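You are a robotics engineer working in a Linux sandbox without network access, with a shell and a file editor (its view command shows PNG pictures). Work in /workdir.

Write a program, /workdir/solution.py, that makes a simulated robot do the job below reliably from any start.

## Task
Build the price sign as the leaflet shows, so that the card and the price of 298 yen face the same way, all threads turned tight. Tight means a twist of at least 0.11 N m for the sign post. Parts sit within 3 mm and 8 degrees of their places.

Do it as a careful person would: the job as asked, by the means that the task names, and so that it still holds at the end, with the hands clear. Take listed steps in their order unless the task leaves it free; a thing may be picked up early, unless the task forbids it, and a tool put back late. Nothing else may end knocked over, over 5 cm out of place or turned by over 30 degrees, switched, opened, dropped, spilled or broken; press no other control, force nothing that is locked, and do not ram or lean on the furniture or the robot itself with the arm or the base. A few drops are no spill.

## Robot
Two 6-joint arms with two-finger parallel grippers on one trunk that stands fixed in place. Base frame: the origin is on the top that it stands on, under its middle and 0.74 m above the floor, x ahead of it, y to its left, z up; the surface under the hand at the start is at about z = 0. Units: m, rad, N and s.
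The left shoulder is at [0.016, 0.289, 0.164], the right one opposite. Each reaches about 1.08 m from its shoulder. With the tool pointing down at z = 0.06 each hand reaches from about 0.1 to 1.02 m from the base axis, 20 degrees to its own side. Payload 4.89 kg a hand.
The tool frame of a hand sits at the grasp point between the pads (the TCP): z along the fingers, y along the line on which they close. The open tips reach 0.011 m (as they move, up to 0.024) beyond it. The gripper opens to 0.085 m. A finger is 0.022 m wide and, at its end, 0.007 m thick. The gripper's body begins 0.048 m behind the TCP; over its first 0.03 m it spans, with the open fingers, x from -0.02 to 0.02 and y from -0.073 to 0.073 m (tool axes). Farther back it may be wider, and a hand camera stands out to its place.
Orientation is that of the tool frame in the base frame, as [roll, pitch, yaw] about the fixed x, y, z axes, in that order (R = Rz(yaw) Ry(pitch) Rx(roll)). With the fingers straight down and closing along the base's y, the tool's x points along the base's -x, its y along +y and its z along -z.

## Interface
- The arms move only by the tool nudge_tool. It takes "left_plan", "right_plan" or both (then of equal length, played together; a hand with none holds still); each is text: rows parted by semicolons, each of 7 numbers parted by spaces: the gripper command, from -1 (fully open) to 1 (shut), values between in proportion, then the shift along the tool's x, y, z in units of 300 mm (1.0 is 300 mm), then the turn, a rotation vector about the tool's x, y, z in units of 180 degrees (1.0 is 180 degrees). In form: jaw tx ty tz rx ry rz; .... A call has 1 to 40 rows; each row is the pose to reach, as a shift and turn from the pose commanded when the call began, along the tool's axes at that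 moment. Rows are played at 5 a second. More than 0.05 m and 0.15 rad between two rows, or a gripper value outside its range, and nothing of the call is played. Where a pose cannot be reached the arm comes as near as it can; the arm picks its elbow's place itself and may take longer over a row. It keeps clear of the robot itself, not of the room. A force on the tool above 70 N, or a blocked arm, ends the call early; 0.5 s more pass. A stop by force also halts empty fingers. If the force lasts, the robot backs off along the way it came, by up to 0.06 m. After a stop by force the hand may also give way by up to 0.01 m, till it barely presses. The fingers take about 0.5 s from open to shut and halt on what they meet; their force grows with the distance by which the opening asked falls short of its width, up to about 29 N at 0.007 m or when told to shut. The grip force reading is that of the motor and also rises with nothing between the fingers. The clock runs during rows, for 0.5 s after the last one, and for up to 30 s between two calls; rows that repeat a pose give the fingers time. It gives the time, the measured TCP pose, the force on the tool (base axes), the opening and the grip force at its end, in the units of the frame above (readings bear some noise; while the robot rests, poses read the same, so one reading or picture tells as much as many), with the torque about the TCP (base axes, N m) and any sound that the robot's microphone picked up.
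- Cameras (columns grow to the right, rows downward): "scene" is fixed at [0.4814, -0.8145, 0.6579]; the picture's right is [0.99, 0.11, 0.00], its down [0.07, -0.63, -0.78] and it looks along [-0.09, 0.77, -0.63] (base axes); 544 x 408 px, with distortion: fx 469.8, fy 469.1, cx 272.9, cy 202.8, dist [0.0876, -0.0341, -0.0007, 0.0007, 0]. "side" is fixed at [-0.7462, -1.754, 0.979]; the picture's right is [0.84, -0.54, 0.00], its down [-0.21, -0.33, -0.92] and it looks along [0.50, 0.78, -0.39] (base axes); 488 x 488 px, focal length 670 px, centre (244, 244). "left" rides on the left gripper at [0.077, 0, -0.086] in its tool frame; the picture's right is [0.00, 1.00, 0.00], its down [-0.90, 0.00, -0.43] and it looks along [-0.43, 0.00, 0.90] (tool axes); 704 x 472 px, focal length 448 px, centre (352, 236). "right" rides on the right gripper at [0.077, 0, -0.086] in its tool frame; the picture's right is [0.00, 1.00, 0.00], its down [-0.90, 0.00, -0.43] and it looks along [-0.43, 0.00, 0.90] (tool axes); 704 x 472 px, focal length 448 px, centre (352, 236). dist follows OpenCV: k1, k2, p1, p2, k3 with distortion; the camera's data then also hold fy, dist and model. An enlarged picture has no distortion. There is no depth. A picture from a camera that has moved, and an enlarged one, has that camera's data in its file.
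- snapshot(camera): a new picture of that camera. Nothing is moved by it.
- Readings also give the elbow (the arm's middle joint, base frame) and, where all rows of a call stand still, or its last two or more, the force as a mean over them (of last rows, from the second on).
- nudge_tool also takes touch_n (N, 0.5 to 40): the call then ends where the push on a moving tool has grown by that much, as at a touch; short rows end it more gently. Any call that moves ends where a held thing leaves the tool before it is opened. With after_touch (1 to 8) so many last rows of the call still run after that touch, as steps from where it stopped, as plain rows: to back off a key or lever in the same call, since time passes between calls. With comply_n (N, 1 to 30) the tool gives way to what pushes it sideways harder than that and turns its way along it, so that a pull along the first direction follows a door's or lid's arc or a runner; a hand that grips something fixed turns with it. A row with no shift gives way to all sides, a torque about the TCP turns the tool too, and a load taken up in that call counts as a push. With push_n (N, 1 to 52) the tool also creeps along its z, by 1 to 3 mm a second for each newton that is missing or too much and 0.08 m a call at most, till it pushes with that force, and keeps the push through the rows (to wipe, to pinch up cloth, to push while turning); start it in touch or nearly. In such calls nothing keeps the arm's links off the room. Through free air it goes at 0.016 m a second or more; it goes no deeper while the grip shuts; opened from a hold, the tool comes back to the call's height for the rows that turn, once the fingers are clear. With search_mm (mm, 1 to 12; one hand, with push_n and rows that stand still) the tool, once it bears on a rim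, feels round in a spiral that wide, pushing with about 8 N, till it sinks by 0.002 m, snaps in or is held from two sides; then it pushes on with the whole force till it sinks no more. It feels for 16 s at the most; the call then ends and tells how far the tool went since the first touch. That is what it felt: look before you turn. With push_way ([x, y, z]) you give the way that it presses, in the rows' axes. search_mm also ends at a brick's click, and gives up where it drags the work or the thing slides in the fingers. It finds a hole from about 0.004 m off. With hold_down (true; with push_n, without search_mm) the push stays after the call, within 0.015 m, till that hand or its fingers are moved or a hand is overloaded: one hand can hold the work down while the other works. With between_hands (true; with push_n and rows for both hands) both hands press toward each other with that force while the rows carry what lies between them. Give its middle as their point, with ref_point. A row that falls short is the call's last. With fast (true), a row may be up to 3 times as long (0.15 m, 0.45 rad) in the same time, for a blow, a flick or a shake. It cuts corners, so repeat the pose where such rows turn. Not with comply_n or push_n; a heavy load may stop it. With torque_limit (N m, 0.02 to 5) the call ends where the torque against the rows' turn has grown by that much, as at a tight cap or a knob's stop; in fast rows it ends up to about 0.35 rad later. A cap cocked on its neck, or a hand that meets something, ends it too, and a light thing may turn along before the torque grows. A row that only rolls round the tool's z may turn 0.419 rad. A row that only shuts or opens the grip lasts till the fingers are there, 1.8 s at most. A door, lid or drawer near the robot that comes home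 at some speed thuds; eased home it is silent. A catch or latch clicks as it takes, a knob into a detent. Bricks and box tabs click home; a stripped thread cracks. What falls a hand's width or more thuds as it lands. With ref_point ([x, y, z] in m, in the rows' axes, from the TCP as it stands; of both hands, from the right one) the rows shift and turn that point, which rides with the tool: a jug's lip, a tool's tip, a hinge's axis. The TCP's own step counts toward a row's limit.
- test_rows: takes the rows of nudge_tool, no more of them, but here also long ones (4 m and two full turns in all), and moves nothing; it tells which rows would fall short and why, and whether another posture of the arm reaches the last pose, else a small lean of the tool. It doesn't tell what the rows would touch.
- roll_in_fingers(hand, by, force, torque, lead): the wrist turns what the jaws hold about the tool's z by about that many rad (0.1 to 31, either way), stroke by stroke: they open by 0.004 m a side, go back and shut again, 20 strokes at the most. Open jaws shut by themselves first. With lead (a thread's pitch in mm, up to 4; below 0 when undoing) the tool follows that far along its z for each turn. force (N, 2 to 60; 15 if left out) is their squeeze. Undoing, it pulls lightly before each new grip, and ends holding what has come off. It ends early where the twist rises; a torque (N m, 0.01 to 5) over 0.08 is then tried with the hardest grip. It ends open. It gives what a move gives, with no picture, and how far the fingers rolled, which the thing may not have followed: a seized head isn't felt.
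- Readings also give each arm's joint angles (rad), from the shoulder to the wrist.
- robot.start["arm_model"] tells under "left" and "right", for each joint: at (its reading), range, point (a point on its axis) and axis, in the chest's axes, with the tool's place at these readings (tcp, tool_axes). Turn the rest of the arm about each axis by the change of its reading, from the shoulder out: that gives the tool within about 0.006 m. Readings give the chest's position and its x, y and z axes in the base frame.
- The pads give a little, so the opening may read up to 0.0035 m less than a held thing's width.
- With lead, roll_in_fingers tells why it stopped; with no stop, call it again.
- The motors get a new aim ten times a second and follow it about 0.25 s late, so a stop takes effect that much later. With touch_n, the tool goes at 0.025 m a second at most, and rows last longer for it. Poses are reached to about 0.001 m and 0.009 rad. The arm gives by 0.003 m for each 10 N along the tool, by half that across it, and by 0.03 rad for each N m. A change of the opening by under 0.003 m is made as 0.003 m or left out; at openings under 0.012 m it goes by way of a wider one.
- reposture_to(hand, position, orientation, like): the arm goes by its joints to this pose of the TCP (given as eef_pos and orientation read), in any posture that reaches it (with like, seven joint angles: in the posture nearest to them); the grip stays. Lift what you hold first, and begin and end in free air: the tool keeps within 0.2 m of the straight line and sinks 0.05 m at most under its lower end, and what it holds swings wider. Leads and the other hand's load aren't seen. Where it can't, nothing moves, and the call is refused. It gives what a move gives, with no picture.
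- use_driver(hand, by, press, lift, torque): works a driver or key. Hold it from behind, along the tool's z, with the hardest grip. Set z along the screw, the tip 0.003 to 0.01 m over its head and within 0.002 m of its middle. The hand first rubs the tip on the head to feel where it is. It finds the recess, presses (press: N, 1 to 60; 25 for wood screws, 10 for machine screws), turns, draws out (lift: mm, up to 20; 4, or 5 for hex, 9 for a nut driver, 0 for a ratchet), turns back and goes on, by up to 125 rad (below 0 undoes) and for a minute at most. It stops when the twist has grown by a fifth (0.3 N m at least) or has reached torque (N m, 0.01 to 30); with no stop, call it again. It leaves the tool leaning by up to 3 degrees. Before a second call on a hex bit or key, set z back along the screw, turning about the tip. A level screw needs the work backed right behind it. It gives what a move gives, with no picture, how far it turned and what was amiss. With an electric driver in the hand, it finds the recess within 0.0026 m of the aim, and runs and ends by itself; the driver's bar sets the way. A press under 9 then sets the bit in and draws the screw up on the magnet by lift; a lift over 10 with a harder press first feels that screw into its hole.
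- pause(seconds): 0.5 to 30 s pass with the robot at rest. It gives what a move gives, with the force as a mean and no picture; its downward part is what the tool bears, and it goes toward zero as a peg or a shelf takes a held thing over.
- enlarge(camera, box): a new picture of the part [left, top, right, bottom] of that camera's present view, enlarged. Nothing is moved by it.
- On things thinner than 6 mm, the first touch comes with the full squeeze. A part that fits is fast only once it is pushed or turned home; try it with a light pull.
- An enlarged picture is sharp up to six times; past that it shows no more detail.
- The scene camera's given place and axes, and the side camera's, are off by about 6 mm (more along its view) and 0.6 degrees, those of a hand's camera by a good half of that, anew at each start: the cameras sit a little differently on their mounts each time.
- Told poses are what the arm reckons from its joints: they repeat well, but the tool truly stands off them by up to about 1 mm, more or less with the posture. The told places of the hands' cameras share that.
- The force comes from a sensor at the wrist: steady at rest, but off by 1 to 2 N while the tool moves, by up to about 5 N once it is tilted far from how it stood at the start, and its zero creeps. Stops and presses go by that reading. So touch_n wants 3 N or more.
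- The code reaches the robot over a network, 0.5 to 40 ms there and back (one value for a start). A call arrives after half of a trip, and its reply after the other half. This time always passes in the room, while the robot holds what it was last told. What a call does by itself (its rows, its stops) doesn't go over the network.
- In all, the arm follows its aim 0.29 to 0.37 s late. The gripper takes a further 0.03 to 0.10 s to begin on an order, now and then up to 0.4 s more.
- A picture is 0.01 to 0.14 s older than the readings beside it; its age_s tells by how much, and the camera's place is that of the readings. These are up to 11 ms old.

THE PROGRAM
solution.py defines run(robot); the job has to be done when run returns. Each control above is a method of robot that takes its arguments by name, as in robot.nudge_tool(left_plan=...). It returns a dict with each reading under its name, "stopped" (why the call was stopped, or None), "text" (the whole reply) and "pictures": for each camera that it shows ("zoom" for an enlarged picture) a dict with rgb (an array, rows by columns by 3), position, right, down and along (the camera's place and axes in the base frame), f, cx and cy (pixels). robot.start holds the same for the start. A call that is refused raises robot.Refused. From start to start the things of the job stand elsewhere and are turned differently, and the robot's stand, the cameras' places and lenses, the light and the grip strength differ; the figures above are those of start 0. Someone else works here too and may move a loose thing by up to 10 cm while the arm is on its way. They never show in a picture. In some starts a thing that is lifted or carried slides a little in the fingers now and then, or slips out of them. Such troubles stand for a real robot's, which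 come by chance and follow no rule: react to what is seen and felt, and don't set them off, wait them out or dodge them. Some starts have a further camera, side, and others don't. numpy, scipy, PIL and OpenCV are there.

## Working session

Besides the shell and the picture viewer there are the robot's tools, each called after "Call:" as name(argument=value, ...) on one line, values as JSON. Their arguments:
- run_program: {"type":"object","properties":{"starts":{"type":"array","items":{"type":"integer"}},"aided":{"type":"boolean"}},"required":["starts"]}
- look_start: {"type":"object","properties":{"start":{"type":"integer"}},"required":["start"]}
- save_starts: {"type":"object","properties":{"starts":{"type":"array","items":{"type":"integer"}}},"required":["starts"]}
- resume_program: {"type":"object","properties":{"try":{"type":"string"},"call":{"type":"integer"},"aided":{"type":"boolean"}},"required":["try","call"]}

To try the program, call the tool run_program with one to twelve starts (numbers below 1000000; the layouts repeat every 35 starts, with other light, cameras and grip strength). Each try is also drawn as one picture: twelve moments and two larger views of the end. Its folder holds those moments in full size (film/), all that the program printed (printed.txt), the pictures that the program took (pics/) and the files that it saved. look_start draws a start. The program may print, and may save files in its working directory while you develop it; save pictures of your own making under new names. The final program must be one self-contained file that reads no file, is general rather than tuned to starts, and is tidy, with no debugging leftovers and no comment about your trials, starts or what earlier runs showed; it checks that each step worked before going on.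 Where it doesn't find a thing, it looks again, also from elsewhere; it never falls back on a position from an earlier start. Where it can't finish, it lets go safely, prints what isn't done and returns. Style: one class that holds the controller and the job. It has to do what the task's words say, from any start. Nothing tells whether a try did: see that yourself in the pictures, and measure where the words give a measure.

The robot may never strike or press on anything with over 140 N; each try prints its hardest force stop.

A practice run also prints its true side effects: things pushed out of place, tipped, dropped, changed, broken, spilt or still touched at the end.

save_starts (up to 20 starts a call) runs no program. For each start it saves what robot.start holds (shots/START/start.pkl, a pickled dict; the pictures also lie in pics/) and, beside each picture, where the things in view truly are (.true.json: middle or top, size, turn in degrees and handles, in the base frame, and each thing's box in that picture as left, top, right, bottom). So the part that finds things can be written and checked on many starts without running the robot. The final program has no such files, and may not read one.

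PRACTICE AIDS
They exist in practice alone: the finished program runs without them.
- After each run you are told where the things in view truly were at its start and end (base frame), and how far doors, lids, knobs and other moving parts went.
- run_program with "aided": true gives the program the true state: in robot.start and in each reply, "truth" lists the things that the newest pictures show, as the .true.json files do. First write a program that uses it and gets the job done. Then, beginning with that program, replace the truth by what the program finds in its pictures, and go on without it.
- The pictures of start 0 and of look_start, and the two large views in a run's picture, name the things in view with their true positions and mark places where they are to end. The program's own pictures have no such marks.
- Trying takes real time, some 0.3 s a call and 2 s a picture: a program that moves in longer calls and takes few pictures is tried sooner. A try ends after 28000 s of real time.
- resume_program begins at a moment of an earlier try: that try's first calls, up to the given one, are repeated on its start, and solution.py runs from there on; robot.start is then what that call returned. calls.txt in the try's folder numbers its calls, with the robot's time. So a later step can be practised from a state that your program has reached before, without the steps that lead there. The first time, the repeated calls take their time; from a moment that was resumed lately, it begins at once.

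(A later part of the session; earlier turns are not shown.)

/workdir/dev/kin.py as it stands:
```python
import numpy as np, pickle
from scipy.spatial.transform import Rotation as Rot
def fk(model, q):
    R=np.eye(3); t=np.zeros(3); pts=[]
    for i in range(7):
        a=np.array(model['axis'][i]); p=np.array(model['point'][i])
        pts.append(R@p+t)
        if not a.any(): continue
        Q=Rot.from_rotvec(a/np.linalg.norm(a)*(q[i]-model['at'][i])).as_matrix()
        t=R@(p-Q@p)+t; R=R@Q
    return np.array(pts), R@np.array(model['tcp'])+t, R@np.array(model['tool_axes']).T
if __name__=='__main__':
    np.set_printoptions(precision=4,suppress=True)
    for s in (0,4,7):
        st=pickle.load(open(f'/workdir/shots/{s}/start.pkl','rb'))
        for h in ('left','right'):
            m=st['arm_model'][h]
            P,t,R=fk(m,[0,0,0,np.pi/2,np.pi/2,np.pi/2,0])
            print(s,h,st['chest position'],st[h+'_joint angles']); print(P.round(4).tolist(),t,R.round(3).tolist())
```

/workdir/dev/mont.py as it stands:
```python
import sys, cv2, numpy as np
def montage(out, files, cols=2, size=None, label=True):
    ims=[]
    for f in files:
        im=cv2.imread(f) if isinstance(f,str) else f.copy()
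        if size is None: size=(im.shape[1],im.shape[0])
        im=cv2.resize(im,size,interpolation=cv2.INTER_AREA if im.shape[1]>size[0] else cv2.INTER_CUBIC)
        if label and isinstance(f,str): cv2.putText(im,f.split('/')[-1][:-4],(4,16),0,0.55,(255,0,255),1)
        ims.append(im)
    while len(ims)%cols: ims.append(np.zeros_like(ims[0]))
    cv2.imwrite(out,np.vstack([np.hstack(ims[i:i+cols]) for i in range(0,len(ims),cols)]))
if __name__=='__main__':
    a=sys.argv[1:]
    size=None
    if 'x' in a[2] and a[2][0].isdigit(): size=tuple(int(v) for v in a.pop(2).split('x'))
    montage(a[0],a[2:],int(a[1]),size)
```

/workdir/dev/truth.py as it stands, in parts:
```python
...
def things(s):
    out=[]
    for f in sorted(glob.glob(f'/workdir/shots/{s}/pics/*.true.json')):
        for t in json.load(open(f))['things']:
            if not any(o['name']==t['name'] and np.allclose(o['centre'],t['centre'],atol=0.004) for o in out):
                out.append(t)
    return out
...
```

```bash
cd /workdir; cat > dev/ba.py <<'EOF'
import numpy as np, pickle, cv2, sys, glob
from scipy.spatial.transform import Rotation as Rot
from scipy.optimize import least_squares
from scipy.sparse import lil_matrix
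sys.path.insert(0,'/workdir/dev'); from truth import things
np.set_printoptions(precision=3,suppress=True,linewidth=200)
def camR(p):
    M=np.array([p['right'],p['down'],p['along']],float).T
    u,_,v=np.linalg.svd(M); return u@v
def proj(p,X,R=None,t=None):
    R=camR(p) if R is None else R; t=np.array(p['position']) if t is None else t
    Y=(X-t)@R
    return np.stack([Y[...,0]/Y[...,2]*p['f']+p['cx'],Y[...,1]/Y[...,2]*p['f']+p['cy']],-1)
def solve(run,s,h):
    pics=[pickle.load(open(f'{run}/{h}{i:02d}.pkl','rb')) for i in range(15)]
    rs=[pickle.load(open(f'{run}/{h}{i:02d}_r.pkl','rb')) for i in range(15)]
    rel=[]
    for p,r in zip(pics,rs):
        R=Rot.from_euler('xyz',r[h+'_orientation']).as_matrix()
        rel.append(np.r_[R.T@(p['position']-np.array(r[h+'_eef_pos']))*1000,Rot.from_matrix(R.T@camR(p)).as_rotvec()])
    rel=np.array(rel); print(h,'told cam in tool',rel.mean(0).round(4).tolist(),rel.std(0).round(4).tolist())
    L=[t for t in things(s) if 'leaflet' in t['name']][0]
    Rz=Rot.from_euler('z',L['yaw']+90,degrees=True).as_matrix()
    c=np.array(L['centre']); o=c+Rz@[-0.0965,0,0]; o[2]=0
    eu=Rz@[0,-1,0]; ev=Rz@np.array([0.186,0,0.265]); ev/=np.linalg.norm(ev)
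    res=0.0006
    U,V=np.meshgrid(np.arange(-0.21,0.21,res),np.arange(0.32,0,-res))
    G=o+U[...,None]*eu+V[...,None]*ev
    W=[];M=[]
    for p in pics:
        uv=proj(p,G).astype(np.float32)
        g=cv2.cvtColor(p['rgb'],cv2.COLOR_RGB2GRAY)
        W.append(cv2.remap(g,uv[...,0],uv[...,1],cv2.INTER_CUBIC)); 
        m=np.full(g.shape,255,np.uint8); m[300:,:215]=0; m[300:,490:]=0
        M.append(cv2.remap(m,uv[...,0],uv[...,1],cv2.INTER_NEAREST))
    sift=cv2.SIFT_create(); K=[sift.detectAndCompute(w,m) for w,m in zip(W,M)]
    ref=1; obs=[]
    pts=cv2.goodFeaturesToTrack(W[ref],250,0.02,15,mask=cv2.erode(M[ref],np.ones((25,25))))[:,0]
    for i in range(15):
        if i==ref: H=np.eye(3)
        else:
            mm=cv2.BFMatcher().knnMatch(K[ref][1],K[i][1],k=2); mm=[a for a,b in mm if a.distance<0.75*b.distance]
            A=np.float32([K[ref][0][m.queryIdx].pt for m in mm]); B=np.float32([K[i][0][m.trainIdx].pt for m in mm])
            ok=np.linalg.norm(A-B,axis=1)<40
            H,inl=cv2.findHomography(A[ok],B[ok],cv2.RANSAC,1.5)
        w=cv2.warpPerspective(W[i],H,W[i].shape[::-1],flags=cv2.INTER_CUBIC|cv2.WARP_INVERSE_MAP)
        m=cv2.erode(cv2.warpPerspective(M[i],H,W[i].shape[::-1],flags=cv2.WARP_INVERSE_MAP),np.ones((25,25)))
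        nz=lambda a:np.clip((cv2.GaussianBlur(a.astype(np.float32),(0,0),1.2)-cv2.GaussianBlur(a.astype(np.float32),(0,0),8))*1.5+128,0,255).astype(np.uint8)
        q,st,err=cv2.calcOpticalFlowPyrLK(nz(W[ref]),nz(w),pts,None,winSize=(23,23),maxLevel=0)
        ok=(st[:,0]==1)&(np.linalg.norm(q-pts,axis=1)<1.2)&(m[pts[:,1].astype(int),pts[:,0].astype(int)]>0)
        q=cv2.perspectiveTransform(q[None],H)[0]
        X=o+(-0.21+q[:,:1]*res)*eu+(0.32-q[:,1:]*res)*ev
        uv=proj(pics[i],X)
        obs+= [(i,j,*uv[j]) for j in np.where(ok)[0]]
    obs=np.array(obs); I=obs[:,0].astype(int); J=obs[:,1].astype(int)
    X0=o+(-0.21+pts[:,:1]*res)*eu+(0.32-pts[:,1:]*res)*ev
    Rs=np.array([camR(p) for p in pics]); ts=np.array([p['position'] for p in pics])
    def f(x):
        dR=Rot.from_rotvec(x[3:6]/1000).as_matrix(); e=x[9:99].reshape(15,6); X=X0+x[99:].reshape(-1,3)/1000
        R=Rot.from_rotvec(e[:,3:]/1000).as_matrix()@Rs@dR; t=ts+Rs@x[:3]/1000+e[:,:3]/1000
        Y=np.einsum('nij,ni->nj',R[I],X[J]-t[I])
        uv=Y[:,:2]/Y[:,2:]*(448.2+x[6])+[351.5+x[7],235.5+x[8]]
        return np.r_[(uv-obs[:,2:]).ravel()/0.15,(e/[0.25,0.25,0.25,0.5,0.5,0.5]).ravel(),x[6:9]/PRI,x[99:]/100]
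    n=99+X0.size; S=lil_matrix((len(obs)*2+93+X0.size,n),dtype=int)
    for k in range(len(obs)):
        S[2*k:2*k+2,:9]=1; S[2*k:2*k+2,9+6*I[k]:15+6*I[k]]=1; S[2*k:2*k+2,99+3*J[k]:102+3*J[k]]=1
    k=2*len(obs)
    for a in range(90): S[k+a,9+a]=1
    for a in range(3): S[k+90+a,6+a]=1
    for a in range(X0.size): S[k+93+a,99+a]=1
    from scipy.optimize._numdiff import approx_derivative, group_columns
    S=S.tocsc(); grp=group_columns(S); x=np.zeros(n)
    for it in range(8):
        r=f(x); Jm=approx_derivative(f,x,method='2-point',abs_step=1e-4,sparsity=(S,grp))
        w=np.ones_like(r)
        if it>1: w[:k]=1/(1+(r[:k]/2.5)**2)
        Hh=(Jm.T@Jm.multiply(w[:,None])).toarray(); x-=np.linalg.solve(Hh,Jm.T@(w*r))
    r=f(x); sd=np.sqrt(np.diag(np.linalg.inv(Hh)))
    print('  n',len(obs),'med res px',np.median(np.abs(r[:k]))*0.15,'handeye',x[:9],'sd',sd[:9],'view err',x[9:99].reshape(15,6).std(0))
    return x[:9], rel.mean(0)
if __name__=='__main__':
    out={}
    for PRI in (5,0.01):
      for s in (0,1,2):
        for h in ('left','right'):
            out[s,h]=solve(f'/workdir/runs/006_start{s}',s,h)
    pickle.dump(out,open('/workdir/dev/ba.pkl','wb'))
EOF
time python3 dev/ba.py; python3 - <<'EOF'
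import pickle, numpy as np
from scipy.spatial.transform import Rotation as Rot
np.set_printoptions(precision=1,suppress=True,linewidth=200)
L=pickle.load(open('/workdir/runs/006_start0/ctrl.pkl','rb'))
p=np.array(L[0][3]);R=Rot.from_euler('xyz',L[0][4]); q=np.array(L[0][5]); pp=p; RR=R
for d,w,n,pm,o,j in L[1:28]:
    p=p+R.apply(d); R=R*Rot.from_rotvec(w); Rm=Rot.from_euler('xyz',o)
    print(n,'cmd',R.apply(d)*1000,R.apply(w)*1000,'moved',(pm-pp)*1000,(Rm*RR.inv()).as_rotvec()*1000,'cum err',(pm-p)*1000,(Rm*R.inv()).as_rotvec()*1000,'dq',np.delete((j-q)*1000,2).round().astype(int)); q=np.array(j); pp=np.array(pm); RR=Rm
EOF
```

```text
left told cam in tool [76.4023, 0.1055, -85.9849, -0.349, -0.3479, 1.5423] [0.4471, 0.5376, 0.245, 0.0018, 0.0012, 0.0008]
  n 3130 med res px 0.040426941348471246 handeye [-0.527 -0.89  -0.954  3.533  2.053  5.123 -0.186 -0.015  0.02 ] sd [0.091 0.107 0.895 0.238 0.253 0.514 0.265 0.073 0.076] view err [0.137 0.155 0.168 0.178 0.136 0.164]
right told cam in tool [76.8365, -0.3041, -85.3221, -0.3485, -0.348, 1.5421] [0.5206, 0.3393, 0.1798, 0.0017, 0.0014, 0.0008]
  n 3066 med res px 0.0342408134948613 handeye [-2.669 -1.024  3.626  0.152  3.009  5.008 -0.015 -0.072  0.09 ] sd [0.091 0.103 0.851 0.242 0.245 0.459 0.241 0.072 0.08 ] view err [0.109 0.106 0.155 0.211 0.265 0.157]
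left told cam in tool [77.2348, 0.2211, -86.3693, -0.3491, -0.348, 1.5425] [0.4235, 0.5427, 0.2079, 0.0011, 0.0009, 0.0007]
  n 3211 med res px 0.037910806592343256 handeye [-0.633 -0.839  0.173 -1.437 -2.182 -1.113 -0.175  0.107 -0.031] sd [0.091 0.103 0.87  0.242 0.247 0.456 0.241 0.074 0.079] view err [0.069 0.13  0.126 0.333 0.241 0.294]
right told cam in tool [76.5543, 0.1487, -85.2942, -0.3487, -0.3484, 1.5422] [0.2753, 0.3073, 0.169, 0.001, 0.001, 0.0008]
  n 3070 med res px 0.040306992299065314 handeye [-0.89   0.507 -5.874 -3.768  3.182  6.448  0.037 -0.006  0.096] sd [0.091 0.103 0.881 0.248 0.25  0.457 0.25  0.077 0.084] view err [0.098 0.11  0.185 0.347 0.402 0.388]
left told cam in tool [76.5075, 0.301, -86.1084, -0.3481, -0.3485, 1.5418] [0.5234, 0.4699, 0.2165, 0.0008, 0.001, 0.0007]
  n 3084 med res px 0.034870663398976376 handeye [ 2.458 -0.156 -4.252 -0.582 -5.132  3.302  0.27   0.062  0.106] sd [0.091 0.103 0.89  0.242 0.249 0.46  0.244 0.076 0.081] view err [0.252 0.193 0.267 0.967 0.891 1.311]
right told cam in tool [76.7513, -0.2694, -85.4373, -0.3486, -0.3485, 1.5417] [0.3096, 0.2094, 0.1528, 0.0006, 0.0009, 0.0006]
  n 3047 med res px 0.03346084937749083 handeye [-1.52   0.822  2.062  4.519 -2.134  2.893 -0.627 -0.003 -0.09 ] sd [0.091 0.103 0.86  0.244 0.249 0.459 0.245 0.076 0.081] view err [0.154 0.106 0.289 0.493 1.118 0.537]
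left told cam in tool [76.4023, 0.1055, -85.9849, -0.349, -0.3479, 1.5423] [0.4471, 0.5376, 0.245, 0.0018, 0.0012, 0.0008]
  n 3130 med res px 0.0404816063311273 handeye [-0.527 -0.887 -1.023  3.521  2.094  5.09  -0.    -0.     0.001] sd [0.091 0.106 0.891 0.167 0.205 0.505 0.01  0.01  0.01 ] view err [0.135 0.155 0.165 0.173 0.138 0.179]
right told cam in tool [76.8365, -0.3041, -85.3221, -0.3485, -0.348, 1.5421] [0.5206, 0.3393, 0.1798, 0.0017, 0.0014, 0.0008]
  n 3066 med res px 0.033939731546055896 handeye [-2.668 -1.031  3.607  0.298  3.156  4.941 -0.    -0.001  0.002] sd [0.091 0.103 0.848 0.173 0.201 0.455 0.01  0.01  0.01 ] view err [0.109 0.106 0.152 0.214 0.267 0.159]
left told cam in tool [77.2348, 0.2211, -86.3693, -0.3491, -0.348, 1.5425] [0.4235, 0.5427, 0.2079, 0.0011, 0.0009, 0.0007]
  n 3211 med res px 0.03783574843080828 handeye [-0.641 -0.835  0.123 -1.529 -2.387 -1.04  -0.     0.002 -0.   ] sd [0.091 0.103 0.867 0.172 0.201 0.452 0.01  0.01  0.01 ] view err [0.068 0.13  0.125 0.328 0.238 0.292]
right told cam in tool [76.5543, 0.1487, -85.2942, -0.3487, -0.3484, 1.5422] [0.2753, 0.3073, 0.169, 0.001, 0.001, 0.0008]
  n 3070 med res px 0.04037827126251159 handeye [-0.894  0.498 -5.885 -3.601  3.204  6.427 -0.    -0.     0.002] sd [0.091 0.103 0.878 0.173 0.201 0.453 0.01  0.01  0.01 ] view err [0.097 0.11  0.184 0.349 0.401 0.388]
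left told cam in tool [76.5075, 0.301, -86.1084, -0.3481, -0.3485, 1.5418] [0.5234, 0.4699, 0.2165, 0.0008, 0.001, 0.0007]
  n 3084 med res px 0.03461579864926989 handeye [ 2.451 -0.167 -4.192 -0.35  -5.246  3.358  0.     0.001  0.001] sd [0.091 0.103 0.887 0.172 0.2   0.456 0.01  0.01  0.01 ] view err [0.251 0.196 0.264 0.986 0.893 1.311]
right told cam in tool [76.7513, -0.2694, -85.4373, -0.3486, -0.3485, 1.5417] [0.3096, 0.2094, 0.1528, 0.0006, 0.0009, 0.0006]
  n 3047 med res px 0.03339535503593538 handeye [-1.523  0.835  1.882  4.232 -2.113  2.851 -0.001 -0.     0.001] sd [0.091 0.103 0.858 0.173 0.2   0.454 0.01  0.01  0.01 ] view err [0.142 0.105 0.293 0.552 1.116 0.562]
2 cmd [-0.6 -0.4  0.8] [ -0.2 -11.6   1.1] moved [-1.2  0.1  0.6] [ 2.2 -9.   0. ] cum err [-0.6  0.5 -0.2] [ 2.4  2.6 -1.1] dq [-5 -7  6  5 -5 -5]
3 cmd [ 0.2 -0.1  0.1] [-0.4  1.   0.1] moved [ 0.1 -0.1  0. ] [-0.  0. -2.] cum err [-0.8  0.6 -0.3] [ 2.8  1.6 -3.2] dq [2 0 0 0 0 0]
1 cmd [-0.8 -0.4 -0.2] [-0.1 -0.7  0.9] moved [ 0.1 -1.1  0.3] [ 0. -0.  2.] cum err [ 0.1 -0.1  0.2] [ 2.9  2.3 -2.1] dq [ 1  0  0 -1  0  2]
2 cmd [0.9 0.4 2. ] [ 0.2  0.5 -0.2] moved [1.1 1.3 2.2] [0. 0. 0.] cum err [0.3 0.7 0.4] [ 2.8  1.8 -1.9] dq [-1  3 -9 -4  0  0]
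3 cmd [-0.1 -0.1  0. ] [-7.4 -6.3 -7.6] moved [ 0.  -1.  -0.5] [-9.2 -1.  -0.1] cum err [ 0.4 -0.1 -0.1] [1.  7.1 5.6] dq [-2  2 -2 -7 -7 -2]
1 cmd [-0.8  0.5 -0.2] [-7.1  9.8 -9.2] moved [-1.5  1.2 -0.1] [ -9.9   8.1 -12.1] cum err [-0.3  0.6 -0. ] [-1.8  5.5  2.7] dq [ -5   5  -7 -14   0 -17]
2 cmd [-10.6   3.2   9.5] [-3.4 -6.4 -1.9] moved [-10.    3.2   9.6] [  0.9 -10.    0. ] cum err [0.3 0.6 0. ] [2.4 1.9 4.6] dq [-27 -21  -5 -21  -7 -27]
3 cmd [-3.5  5.8  9.3] [0. 0. 0.] moved [-3.8  5.1  9. ] [ 0.  2. -0.] cum err [-0.1 -0.1 -0.3] [2.4 3.9 4.6] dq [-15   2 -26 -23   2 -15]
1 cmd [4.  2.6 2.1] [0. 0. 0.] moved [4.  2.9 2.6] [0. 0. 0.] cum err [-0.1  0.2  0.2] [2.4 3.9 4.6] dq [  3  12 -16  -3   0   3]
2 cmd [-0.   0.4 -0.6] [-9.3 -6.4  3.3] moved [ 0.2  0.8 -1.2] [-8.  -1.9 -0.1] cum err [ 0.2  0.6 -0.3] [3.7 8.4 1.2] dq [-5  4 -2 -5 -7 -5]
3 cmd [-0.5  0.  -1.2] [ 0.6 -0.4  1.1] moved [-0.2 -0.1 -0.9] [-1.1 -9.  -0. ] cum err [ 0.5  0.5 -0. ] [ 1.9 -0.2  0. ] dq [-4 -6  9 10 -7 -3]
1 cmd [ 0.3  0.1 -0.1] [3.9 8.4 1.3] moved [0.1 0.1 0.1] [ 0.1  9.  -0. ] cum err [0.3 0.4 0.2] [-1.8  0.3 -1.2] dq [ 4  4 -5 -7  7  3]
2 cmd [-1.  -0.2  0.4] [0. 0. 0.] moved [-0.9 -0.3 -0.2] [0. 0. 0.] cum err [ 0.4  0.4 -0.4] [-1.8  0.3 -1.2] dq [-2 -2  2 -2  0 -2]
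3 cmd [ 0.3 -0.3 -0.1] [ 0.8 -5.5 -4.2] moved [0.  0.1 0. ] [0. 0. 0.] cum err [ 0.1  0.8 -0.4] [-2.6  5.8  3. ] dq [0 0 0 0 0 0]
1 cmd [ 0.3 -0.1 -0.1] [-0.4 -0.6 -0.1] moved [ 0.1 -1.  -0.1] [0. 0. 0.] cum err [-0.  -0.1 -0.3] [-2.2  6.4  3.1] dq [2 0 1 0 0 2]
2 cmd [ 0.1  0.1 -0.4] [0. 0. 0.] moved [0.  0.1 0.1] [0. 0. 0.] cum err [-0.1 -0.1  0.2] [-2.2  6.4  3.1] dq [ 0  0 -1  0  0  0]
3 cmd [-9.1  6.3 -7.1] [0. 0. 0.] moved [-8.6  6.7 -6.9] [0. 0. 0.] cum err [0.4 0.3 0.3] [-2.2  6.4  3.1] dq [-26 -12  27  16   0 -26]
1 cmd [11.3  1.9  4.7] [ 5.3  1.2 -1.7] moved [11.3  2.   3.9] [ 9.   0.8 -8.9] cum err [ 0.4  0.3 -0.5] [ 1.6  6.  -4. ] dq [ 21  26 -29   2   7  12]
2 cmd [-2.6 -0.  -2.1] [-1.2 -2.4 -1.2] moved [-2.4  0.  -2.2] [0. 0. 0.] cum err [ 0.6  0.4 -0.5] [ 2.7  8.4 -2.8] dq [-4 -7 10  5  0 -3]
3 cmd [-2.6  3.4 -3.1] [0. 0. 0.] moved [-3.2  3.7 -2.8] [0. 0. 0.] cum err [-0.   0.7 -0.2] [ 2.7  8.4 -2.8] dq [-12  -3  11   7   0 -13]
1 cmd [ 0.1 -0.5 -0.6] [-0.1 -0.8  0.5] moved [ 0.  -1.2 -0.3] [ 1.8 -8.   0. ] cum err [-0.1 -0.   0.1] [ 4.7  1.2 -3.3] dq [-2 -6  7  7 -7 -1]
2 cmd [-0.  -0.9 -0.2] [ 1.1 -2.4 -0.4] moved [ 0.1 -1.1 -0.7] [0. 0. 0.] cum err [ 0.  -0.2 -0.4] [ 3.5  3.6 -2.9] dq [ 2 -1  3  2  0  1]
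3 cmd [ 0.6 -1.1  0.5] [0.1 0.6 7.4] moved [ 1.1 -0.9  0.9] [0. 0. 9.] cum err [ 0.5 -0.1 -0. ] [ 3.4  3.1 -1.3] dq [ 4  1 -3 -2  0 13]
1 cmd [-1.   0.6 -0.7] [-4.5  1.9 -3.2] moved [-1.3  0.8 -1.1] [-2.  0. -0.] cum err [ 0.2  0.2 -0.5] [5.9 1.2 1.9] dq [-4 -1  3  2  0 -4]
2 cmd [  1.2 -12.   -7.9] [0. 0. 0.] moved [  1.7 -11.9  -7.6] [-7.   0.1 -0.1] cum err [ 0.7  0.3 -0.1] [-1.1  1.3  1.7] dq [ 19 -12  28  10  -6  18]
3 cmd [-1.2 -0.4  0.9] [ 0.5  1.4 -0.4] moved [-1.3 -0.4  1.3] [0. 0. 0.] cum err [0.7 0.2 0.3] [-1.6 -0.   2.1] dq [-2 -2  0 -3  0 -2]
1 cmd [ 0.1 -0.4  0.3] [ 0.1 -0.3 -1.6] moved [ 0.   0.  -0.1] [0. 0. 0.] cum err [ 0.6  0.6 -0.1] [-1.7  0.3  3.7] dq [0 0 0 0 0 2]
real	0m22.184s
user	0m30.672s
sys	0m1.908s
```

```bash
cd /workdir; cat > dev/fing.py <<'EOF'
import numpy as np, pickle, cv2, sys
from scipy.spatial.transform import Rotation as Rot
from scipy.optimize import least_squares
from scipy.ndimage import map_coordinates, gaussian_filter1d
sys.path.insert(0,'/workdir/dev'); from ba import camR
np.set_printoptions(precision=2,suppress=True,linewidth=200)
rel={'left':[],'right':[]}
for s in range(35):
    st=pickle.load(open(f'/workdir/shots/{s}/start.pkl','rb'))
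    for h in rel:
        p=st['pictures'][h]; R=Rot.from_euler('xyz',st[h+'_orientation']).as_matrix()
        rel[h].append(np.r_[R.T@(p['position']-np.array(st[h+'_eef_pos']))*1000,Rot.from_matrix(R.T@camR(p)).as_rotvec()*1000, st[h+'_grip_width']*1000])
for h in rel: print(h,np.mean(rel[h],0),np.std(rel[h],0))
an=np.arcsin(0.4292)
R0=np.array([[0,1,0],[-np.cos(an),0,-np.sin(an)],[-np.sin(an),0,np.cos(an)]]).T; t0=np.array([77,0,-86.])
print(Rot.from_matrix(R0).as_rotvec()*1000)
def segs(g,s,a=42.6):
    zt,rho,t,L,hw,sp=g
    c=np.array([hw-rho,zt-rho]); d=c-t0[[0,2]]; n=np.array([d[1],-d[0]])/np.linalg.norm(d); e=c+rho*n
    S=[((e[0],s*(a+1.2),e[1]),(e[0],s*(a+5.5),e[1])),
       ((-6,s*a,zt),(6,s*a,zt)),
       ((-hw,s*a,zt-6),(-hw,s*a,zt-34)),
       ((hw,s*(a+t),zt-5),(hw,s*(a+t),zt-11)),
       ((hw,s*(a+t),zt-15),(hw,s*(a+t),zt-35)),
       ((hw,s*(a+2.5),zt-L),(hw,s*(a+6),zt-L))]
    S=np.array(S,float); S[...,1]+=s*sp*(S[...,2]-zt)/1000
    return S
def pr(p,X,x):
    R=R0@Rot.from_rotvec(x[3:]/1000).as_matrix(); Y=(X-t0-R0@x[:3])@R
    return Y[...,:2]/Y[...,2:]*p['f']+[p['cx']-0.5,p['cy']-0.5]
def meas(p,S,x,w):
    g=cv2.GaussianBlur(cv2.cvtColor(p['rgb'],cv2.COLOR_RGB2GRAY).astype(np.float32),(0,0),0.7); out=[]
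    for k,(A,B) in enumerate(pr(p,S,x)):
        d=(B-A)/np.linalg.norm(B-A); n=np.array([-d[1],d[0]]); o=np.arange(-w,w+.01,0.25)
        for u in np.linspace(0,1,12):
            P=A+(B-A)*u
            if not(5<P[0]<699 and 5<P[1]<467): continue
            pts=P+o[:,None,None]*n+np.arange(-1,2)[None,:,None]*d
            v=map_coordinates(g,[pts[...,1],pts[...,0]],order=1,mode='nearest').mean(1); gr=np.abs(gaussian_filter1d(v,3,order=1))
            i=np.argmax(gr[1:-1])+1; off=o[i]+0.25*0.5*(gr[i-1]-gr[i+1])/(gr[i-1]-2*gr[i]+gr[i+1]-1e-9)
            out.append((k,*(P+off*n)))
    return np.array(out)
def resid(p,S,x,m):
    U=pr(p,S,x)[m[:,0].astype(int)]; d=U[:,1]-U[:,0]; d/=np.linalg.norm(d,axis=1)[:,None]; e=m[:,1:]-U[:,0]
    return d[:,0]*e[:,1]-d[:,1]*e[:,0]
if __name__=='__main__':
    ba=pickle.load(open('/workdir/dev/ba.pkl','rb')); keys=list(ba)
    pics=[[pickle.load(open(f'/workdir/runs/006_start{s}/f{h}2_{c}.pkl','rb')) for c in 'ab'] for s,h in keys]
    X=[]
    for k in keys:
        x,rl=ba[k]; rl=np.mean(rel[k[1]],0); rl[3:]/=1000; Rt=Rot.from_rotvec(rl[3:6]).as_matrix()
        X.append(np.r_[R0.T@(rl[:3]+Rt@x[:3]-t0),Rot.from_matrix(R0.T@Rt@Rot.from_rotvec(x[3:6]/1000).as_matrix()).as_rotvec()*1000])
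    XB=np.array(X); z=np.r_[11,4,7.5,37.5,11,0,XB.ravel()]
    for w in (14,8,4,3):
        M=[[meas(p,segs(z[:6],s),z[6+6*i:12+6*i],w) for p,s in zip(pp,(-1,1))] for i,pp in enumerate(pics)]
        f=lambda z:np.concatenate([resid(p,segs(z[:6],s),z[6+6*i:12+6*i],m)/0.2 for i,pp in enumerate(pics) for p,s,m in zip(pp,(-1,1),M[i])]+[((z[6:].reshape(-1,6)-XB)/[.5,.5,2,1,1,2]).ravel()])
        r=least_squares(f,z,loss='soft_l1'); z=r.x
        print(w,z[:6],np.median(np.abs(r.fun))*0.2)
    for i,k in enumerate(keys):
        x=z[6+6*i:12+6*i]
        r=least_squares(lambda x:np.concatenate([resid(p,segs(z[:6],s),x,m)/0.2 for p,s,m in zip(pics[i],(-1,1),M[i])]),x,loss='soft_l1')
        print(k,'BA',XB[i],'fingers',r.x,'diff',r.x-XB[i],'sd',np.sqrt(np.diag(np.linalg.inv(r.jac.T@r.jac))))
        for p,s,m in zip(pics[i],(-1,1),M[i]):
            e=resid(p,segs(z[:6],s),r.x,m); print('      ',np.array([np.median(e[m[:,0]==j]) for j in range(6)]))
    ims=[]
    for i in (0,3):
        for p,s,m in zip(pics[i],(-1,1),M[i]):
            im=p['rgb'][:,:,::-1].copy()
            for q in m: cv2.circle(im,(int(round(q[1])),int(round(q[2]))),1,(0,0,255),-1)
            ims.append(im)
    from mont import montage; montage('/workdir/dev/m1.png',ims,2)
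EOF
python3 dev/fing.py
```

```text
left [  76.81    0.05  -86.2  -348.7  -349.03 1542.46   85.19] [0.58 0.65 0.18 1.06 1.12 1.18 0.08]
right [  76.79   -0.04  -85.42 -348.93 -348.8  1542.55   85.19] [0.33 0.39 0.19 1.16 1.24 1.28 0.08]
[-347.89 -347.89 1542.66]
14 [11.38  5.5   6.37 37.73 11.12 -0.69] 0.11427542515723202
8 [11.45  5.32  6.43 37.67 11.07 -0.5 ] 0.10350983747305298
4 [11.48  5.31  6.44 37.66 11.07 -0.38] 0.10301121321936302
3 [11.47  5.27  6.45 37.64 11.05 -0.31] 0.10125164635680672
(0, 'left') BA [-0.47 -0.63 -1.12  2.27  1.91  5.01] fingers [-0.4  -0.86  0.18  1.01  1.57  5.06] diff [ 0.08 -0.23  1.3  -1.26 -0.33  0.05] sd [0.06 0.02 0.01 0.2  0.41 0.15]
       [ 0.03  0.24 -0.52 -0.06  0.5  -0.08]
       [-0.02 -0.1   0.36  0.1  -0.66  0.03]
(0, 'right') BA [-2.71 -1.08  4.22 -0.94  3.23  5.01] fingers [-2.68 -0.57  4.93  1.54  3.26  4.79] diff [ 0.04  0.51  0.71  2.48  0.04 -0.21] sd [0.04 0.02 0.01 0.18 0.3  0.13]
       [-0.02 -0.1  -0.06  0.09 -0.03  0.01]
       [ 0.05  0.16 -0.25 -0.01  0.14 -0.07]
(1, 'left') BA [-0.59 -0.58  0.02 -2.78 -2.58 -1.12] fingers [-0.71 -0.39  0.95 -0.28 -2.55 -0.97] diff [-0.12  0.18  0.93  2.49  0.03  0.14] sd [0.04 0.02 0.01 0.17 0.29 0.12]
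       [-0.02 -0.04  0.    0.04 -0.08  0.04]
       [-0.03  0.09 -0.05  0.09  0.04 -0.02]
(1, 'right') BA [-0.94  0.43 -5.27 -4.84  3.28  6.49] fingers [-0.89  0.9  -4.94 -2.92  3.25  6.12] diff [ 0.05  0.46  0.34  1.93 -0.03 -0.37] sd [0.04 0.02 0.01 0.18 0.29 0.11]
       [ 0.08 -0.09  0.07 -0.11  0.05 -0.01]
       [-0.03  0.08  0.05  0.04 -0.03 -0.05]
(2, 'left') BA [ 2.5   0.08 -4.29 -1.6  -5.44  3.28] fingers [ 2.37  0.42 -3.4   1.37 -5.59  4.12] diff [-0.14  0.33  0.9   2.97 -0.16  0.84] sd [0.05 0.02 0.01 0.19 0.32 0.12]
       [-0.06 -0.15  0.04 -0.01 -0.11  0.13]
       [-0.05  0.08 -0.04  0.01  0.03  0.02]
(2, 'right') BA [-1.57  0.78  2.49  2.99 -2.04  2.92] fingers [ -2.09  -1.14   2.28 -16.28   3.36   4.37] diff [ -0.52  -1.92  -0.21 -19.27   5.4    1.45] sd [0.07 0.03 0.01 0.33 0.53 0.17]
       [-0.04  2.14  1.39 -0.47  1.72 -0.4 ]
       [-0.11 -0.29 -0.05  0.72 -1.02  0.56]
```

View /workdir/dev/m1.png

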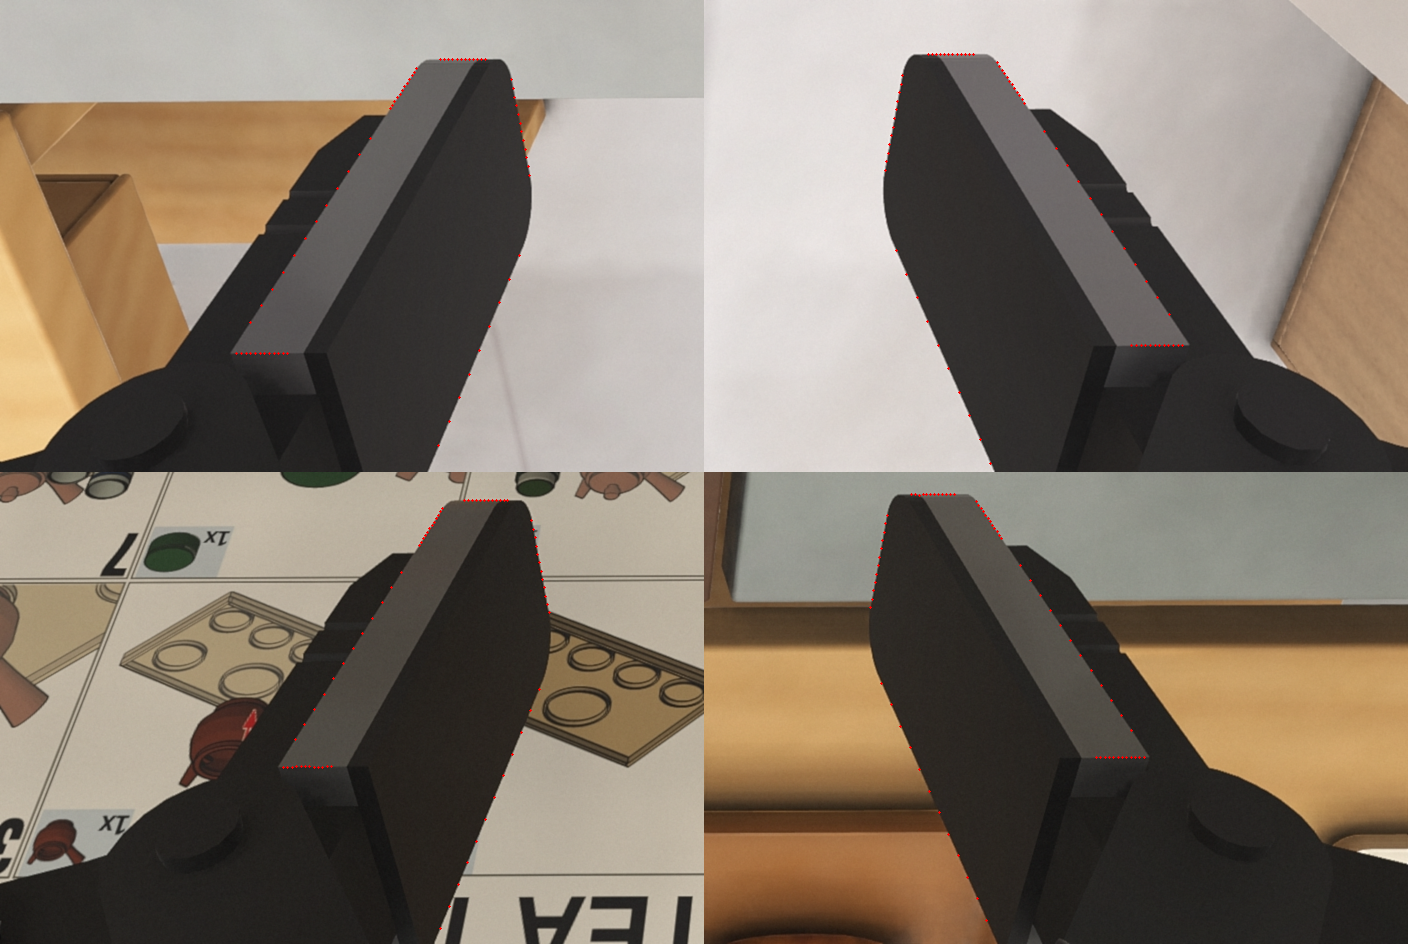

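```bash
cd /workdir; python3 - <<'EOF'
import pickle, numpy as np, sys
from scipy.spatial.transform import Rotation as Rot
sys.path.insert(0,'dev'); from ba import camR
from kin import fk
np.set_printoptions(precision=2,suppress=True,linewidth=200)
for s in (0,2):
  st=pickle.load(open(f'shots/{s}/start.pkl','rb'))
  for h in ('right',):
    for n in [f'{h}{i:02d}' for i in range(15)]+[f'f{h}{k}' for k in range(3)]:
        p=pickle.load(open(f'runs/006_start{s}/{n}.pkl','rb')); r=pickle.load(open(f'runs/006_start{s}/{n}_r.pkl','rb'))
        R=Rot.from_euler('xyz',r[h+'_orientation']).as_matrix()
        _,t,Rk=fk(st['arm_model'][h],r[h+'_joint angles']); t=t+r['chest position']
        print(s,n,R.T@(p['position']-np.array(r[h+'_eef_pos']))*1000-[77,0,-86],Rot.from_matrix(R.T@camR(p)).as_rotvec()*1000-[-347.89,-347.89,1542.66],'fk',(t-r[h+'_eef_pos'])*1000,Rot.from_matrix(Rk@R.T).as_rotvec()*1000,p['age_s'],r[h+'_grip_width'],r[h+'_ft_force'])
EOF
python3 dev/mont.py dev/m1.png 3 runs/006_start2/fright2_a.png runs/006_start2/fright2_b.png runs/006_start2/fright0.png runs/006_start1/fright0.png runs/006_start0/fright0.png shots/1/pics/000_side.png
```

```text
0 right00 [ 0.41 -0.28  0.69] [-1.14 -1.55 -0.45] fk [ 0.08 -0.3  -0.26] [-1.98 -0.65 -1.3 ] 0.048 0.0852 [-0.4, 0.0, 0.6]
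0 right01 [ 0.12 -0.64  0.57] [0.3  2.25 0.74] fk [ 0.41 -0.3  -0.25] [ 0.43  0.94 -2.06] 0.04 0.0852 [-0.1, 0.0, 0.0]
0 right02 [-0.27 -0.24  0.68] [-0.01  0.97 -0.99] fk [ 0.2  -0.47  0.21] [-1.54 -0.88 -0.45] 0.039 0.0852 [-0.2, 0.2, 0.6]
0 right03 [ 0.58 -0.41  0.6 ] [-1.61 -0.19  0.22] fk [0.12 0.06 0.55] [ 0.28 -2.04 -0.67] 0.016 0.0852 [-0.2, 0.5, -0.1]
0 right04 [0.25 0.08 0.78] [-3.58 -1.96 -1.33] fk [0.01 0.49 0.45] [ 2.2  -1.39  1.44] 0.036 0.0852 [-0.7, -0.3, 0.3]
0 right05 [0.02 0.53 1.13] [-3.63 -1.46 -1.29] fk [ 0.22 -0.4  -0.27] [-0.59  0.64 -0.87] 0.035 0.0852 [-0.7, -0.2, 0.7]
0 right06 [ 0.23 -0.35  0.75] [-2.15  0.7  -1.68] fk [-0.22  0.62 -0.23] [-0.37  1.04  1.47] 0.02 0.0852 [-0.4, 0.2, 0.3]
0 right07 [-0.48 -0.69  0.66] [-0.6   0.43 -2.09] fk [ 0.29  0.19 -0.66] [-1.32  0.52  1.51] 0.038 0.0852 [0.3, 0.5, 1.0]
0 right08 [0.09 0.05 0.89] [-1.78  0.25 -0.54] fk [ 0.17 -0.29 -0.14] [ 0.07 -2.   -1.8 ] 0.017 0.0852 [-0.4, -0.2, 0.6]
0 right09 [-0.11 -0.94  0.68] [-1.18  1.15 -0.29] fk [ 0.32  0.23 -0.29] [-1.68 -0.56  1.6 ] 0.037 0.0852 [0.3, -0.1, 0.1]
0 right10 [-0.36 -0.32  0.73] [0.35 1.94 0.15] fk [ 0.37 -0.34 -0.57] [ 0.12  1.18 -2.29] 0.023 0.0852 [-0.5, 0.1, 0.1]
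0 right11 [-1.21 -0.4   0.38] [ 1.35 -0.9  -0.26] fk [ 0.05 -0.31 -0.34] [ 0.47  0.87 -0.15] 0.02 0.0852 [0.1, 0.3, 0.2]
0 right12 [-1.13 -0.12  0.54] [ 2.16 -2.65 -1.31] fk [-0.41  0.65 -0.24] [1.14 1.1  2.81] 0.041 0.0852 [0.3, -0.3, -0.2]
0 right13 [-0.77 -0.3   0.37] [ 1.32 -0.23 -0.27] fk [ 0.13 -0.05 -0.34] [-0.32  1.44 -0.65] 0.027 0.0852 [0.1, 0.1, -0.1]
0 right14 [ 0.19 -0.51  0.7 ] [1.11 0.19 0.7 ] fk [ 0.21 -0.14 -0.84] [-1.31  1.42 -2.44] 0.044 0.0852 [0.1, -0.4, 0.3]
0 fright0 [-0.23 -0.22  0.95] [-1.46  0.71  0.23] fk [ 0.1  -0.16  0.15] [-0.49 -1.51 -2.66] 0.027 0.0852 [-0.1, 0.4, 0.2]
0 fright1 [-0.23 -0.32  0.95] [-1.45  0.74  0.28] fk [ 0.1  -0.16  0.15] [-0.49 -1.51 -2.66] 0.049 0.0424 [-0.4, 0.7, 0.1]
0 fright2 [-0.23 -0.32  0.95] [-1.41  0.69  0.24] fk [ 0.1  -0.16  0.15] [-0.49 -1.51 -2.66] 0.027 0.0852 [0.0, 0.6, 0.3]
2 right00 [ 0.09 -0.43  0.7 ] [-1.58 -0.98 -1.83] fk [ 0.17 -0.32  0.33] [-0.05 -2.55 -0.18] 0.107 0.0851 [1.0, -0.2, 0.8]
2 right01 [ 0.16 -0.54  0.55] [-0.82 -0.32 -1.04] fk [-0.27  0.08 -0.83] [-0.54  2.03  1.22] 0.112 0.0851 [1.4, -0.4, 0.1]
2 right02 [-0.26 -0.4   0.6 ] [-0.57 -1.15 -0.56] fk [-0.2   0.26 -0.06] [ 0.2  -0.28  0.41] 0.118 0.0851 [-0.3, 0.5, 0.4]
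2 right03 [ 0.18 -0.47  0.45] [-1.19 -1.02 -0.52] fk [ 0.66 -0.51  0.57] [ 0.91 -2.18 -1.18] 0.094 0.0851 [-0.1, 0.3, 0.7]
2 right04 [-0.   -0.19  0.71] [-1.29  1.26 -0.7 ] fk [ 0.46 -0.39 -0.24] [-1.77  1.33 -0.66] 0.104 0.0851 [0.8, -0.2, 0.6]
2 right05 [-0.11  0.23  0.76] [-1.29 -1.11 -1.12] fk [0.11 0.31 0.9 ] [ 0.7  -1.65  1.65] 0.112 0.0851 [1.5, -0.5, 0.6]
2 right06 [ 0.05 -0.25  0.68] [-0.5  -0.49 -0.86] fk [0.6  0.09 0.17] [ 0.35 -1.59  0.78] 0.113 0.0851 [-0.2, -0.3, 0.0]
2 right07 [-0.66 -0.21  0.56] [ 0.03 -0.38  0.4 ] fk [-0.21  0.37  0.46] [ 0.92  0.56 -1.41] 0.091 0.0851 [-0.1, 0.5, 0.2]
2 right08 [-0.3  -0.17  0.45] [-0.51  0.78 -1.04] fk [ 0.69  0.1  -0.41] [ 0.88  0.61 -0.88] 0.099 0.0851 [0.6, 0.1, 0.4]
2 right09 [-0.25 -0.64  0.33] [ 0.3  -0.17 -0.22] fk [ 0.36  0.25 -0.23] [1.43 0.55 0.67] 0.098 0.0851 [0.4, 0.8, -0.2]
2 right10 [-0.53 -0.19  0.6 ] [-0.19 -0.75 -2.1 ] fk [ 0.55 -0.06  0.15] [0.18 0.31 0.22] 0.094 0.0851 [0.3, -0.4, 0.7]
2 right11 [-0.39 -0.22  0.35] [-0.52 -1.79 -1.68] fk [-0.06  0.87  0.14] [ 0.29 -0.34  0.36] 0.104 0.0851 [0.0, 0.5, 0.6]
2 right12 [-0.7  -0.11  0.5 ] [-1.9  -1.77 -1.  ] fk [0.32 0.12 1.25] [-0.22 -2.32 -0.55] 0.102 0.0851 [0.1, 0.0, 0.0]
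2 right13 [-0.81 -0.07  0.35] [ 0.31 -1.36 -0.78] fk [ 0.44 -0.76 -0.27] [-0.38  1.87 -1.47] 0.113 0.0851 [0.7, 0.8, -0.8]
2 right14 [-0.2  -0.4   0.84] [-0.49  0.75 -1.28] fk [ 0.4  -0.1  -0.23] [0.09 1.07 0.14] 0.093 0.0851 [1.2, -0.4, 0.8]
2 fright0 [-0.2  -0.19  0.8 ] [-0.33 -0.92 -0.21] fk [-0.07 -0.14  0.43] [-0.75  0.1  -0.59] 0.088 0.0851 [-0.3, 0.8, -0.3]
2 fright1 [-0.2  -0.19  0.7 ] [-0.37 -0.96 -0.22] fk [-0.34  0.15 -0.45] [ 0.73  1.45 -0.59] 0.095 0.0428 [-0.3, 0.7, -0.3]
2 fright2 [-0.2  -0.19  0.7 ] [-0.45 -0.96 -0.12] fk [-0.01 -0.2  -0.25] [-0.75  0.1  -0.59] 0.092 0.0851 [-0.3, 0.6, -0.5]
```

View /workdir/dev/m1.png

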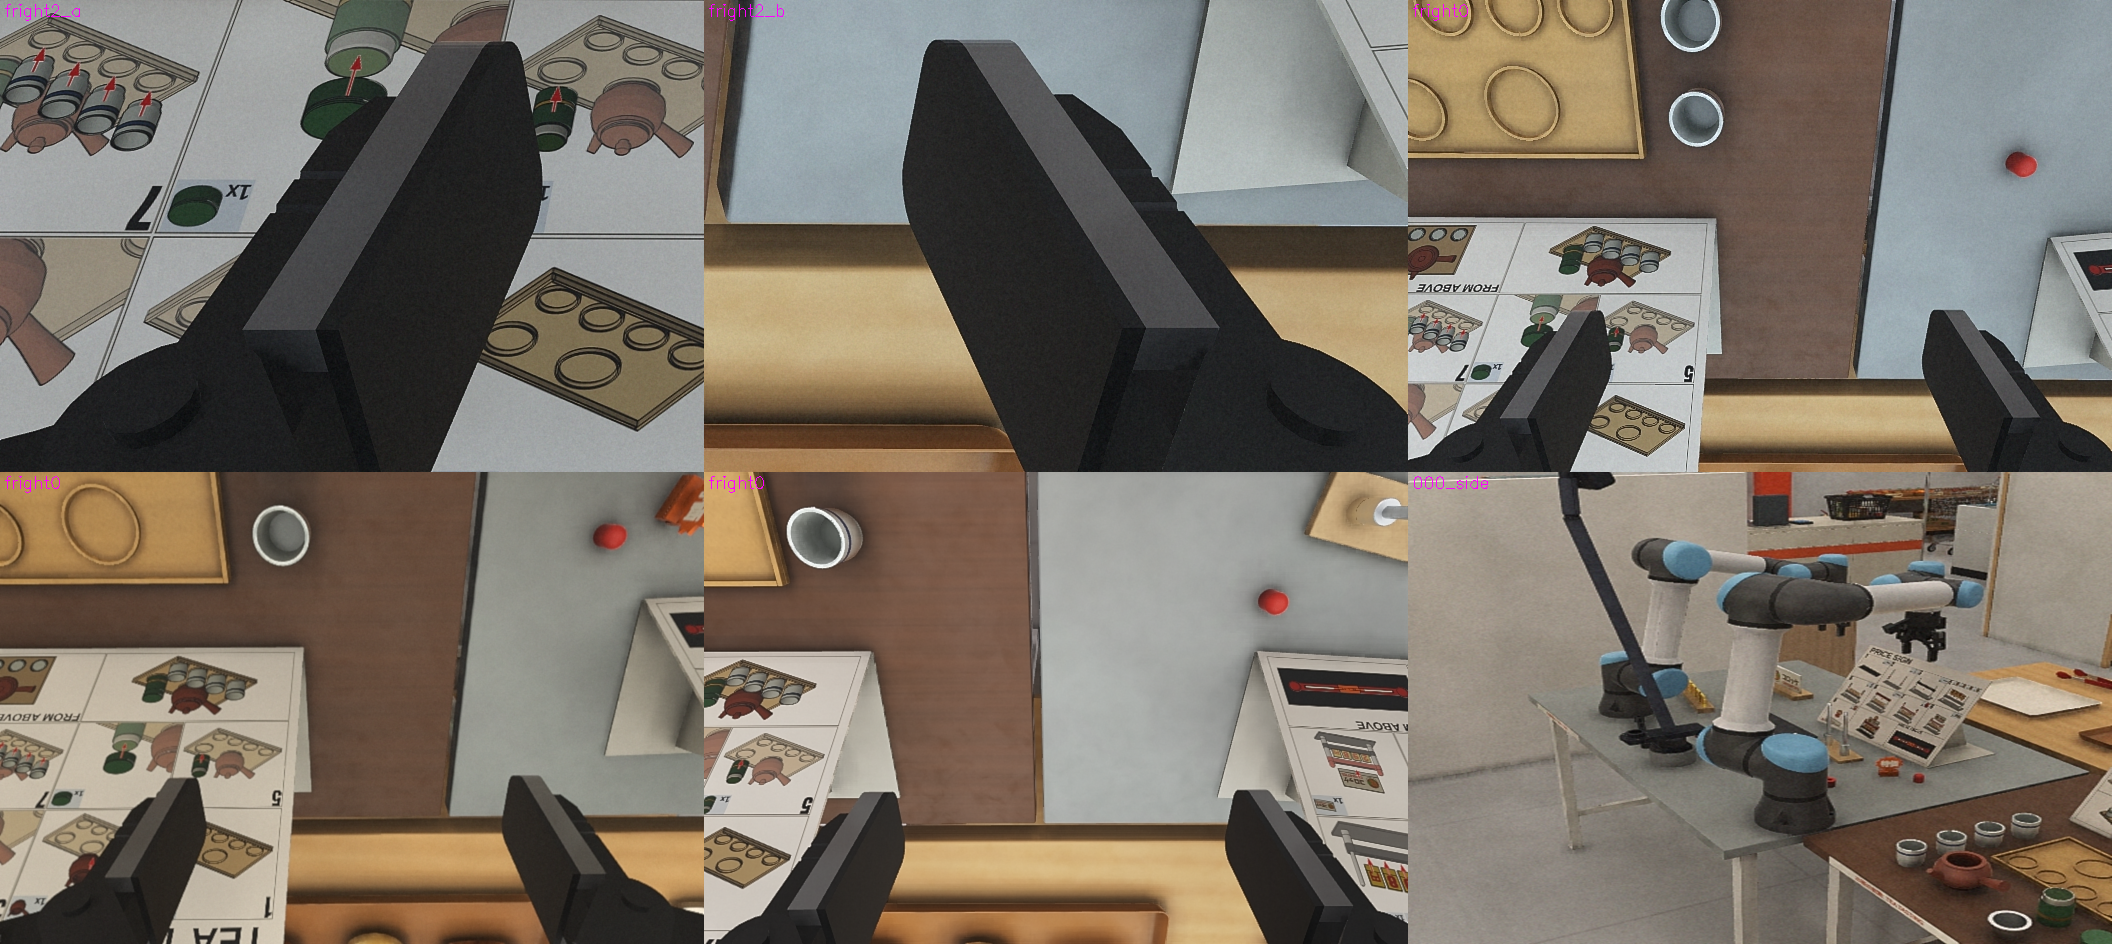

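```bash
cd /workdir; sed -i "s/keys=list(ba)/keys=list(ba)[1:5]/" dev/fing.py; sed -i 's/\[.5,.5,2,1,1,2\]/[.3,.3,2,.4,.4,2]/' dev/fing.py; python3 dev/fing.py | tail -13
python3 - <<'EOF'
import pickle, numpy as np, cv2, sys
sys.path.insert(0,'/workdir/dev'); from ba import camR
from mont import montage
def proj(p,X):
    R=camR(p); K=np.array([[p['f'],0,p['cx']-.5],[0,p.get('fy',p['f']),p['cy']-.5],[0,0,1]])
    Y=(np.array(X,float)-p['position'])@R
    return cv2.projectPoints(Y,np.zeros(3),np.zeros(3),K,np.array(p.get('dist',np.zeros(5)),float))[0][:,0], Y[:,2]
ims=[]
for s,c in ((28,'scene'),(8,'scene'),(15,'scene'),(5,'scene'),(4,'scene'),(1,'side')):
    p=pickle.load(open(f'/workdir/shots/{s}/start.pkl','rb'))['pictures'][c]; im=cv2.resize(p['rgb'][:,:,::-1],None,fx=1.3,fy=1.3)
    G=[(x,0,z) for x in np.arange(-0.3,0.11,0.1) for z in np.arange(0,0.81,0.1)]
    uv,d=proj(p,G)
    for g,u in zip(G,uv*1.3):
        if abs(u).max()<2000:
            cv2.circle(im,(int(u[0]),int(u[1])),2,(0,255,0) if abs(g[0])<1e-6 else (0,0,255),-1)
    ims.append(im)
montage('/workdir/dev/m1.png',ims,3)
EOF
```

```text
3 [11.49  4.91  6.57 37.39 10.97 -0.96] 0.07240874586675261
(0, 'right') BA [-2.71 -1.08  4.22 -0.94  3.23  5.01] fingers [-2.7  -0.93  5.03 -0.99  3.4   4.74] diff [ 0.02  0.16  0.81 -0.05  0.18 -0.26] sd [0.04 0.02 0.01 0.17 0.27 0.11]
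       [-0.04  0.05 -0.11  0.12  0.06 -0.01]
       [ 0.05 -0.01 -0.16  0.06 -0.03 -0.01]
(1, 'left') BA [-0.59 -0.58  0.02 -2.78 -2.58 -1.12] fingers [-0.72 -0.74  1.03 -2.62 -2.44 -1.  ] diff [-0.13 -0.17  1.    0.15  0.14  0.11] sd [0.04 0.02 0.01 0.17 0.26 0.11]
       [-0.01  0.02 -0.02 -0.05  0.08  0.  ]
       [-0.06  0.01 -0.01  0.12 -0.1   0.02]
(1, 'right') BA [-0.94  0.43 -5.27 -4.84  3.28  6.49] fingers [-0.89  0.57 -4.88 -4.96  3.26  6.12] diff [ 0.04  0.14  0.39 -0.11 -0.02 -0.38] sd [0.04 0.02 0.01 0.19 0.3  0.12]
       [ 0.1  -0.05  0.05 -0.2   0.12 -0.05]
       [-0.04 -0.01  0.08  0.1  -0.15 -0.  ]
(2, 'left') BA [ 2.5   0.08 -4.29 -1.6  -5.44  3.28] fingers [ 2.37  0.07 -3.33 -0.81 -5.6   4.13] diff [-0.13 -0.01  0.96  0.78 -0.17  0.84] sd [0.04 0.02 0.01 0.18 0.29 0.12]
       [-0.03 -0.06  0.01 -0.02 -0.01  0.06]
       [-0.07  0.05 -0.05  0.09 -0.03  0.07]
```

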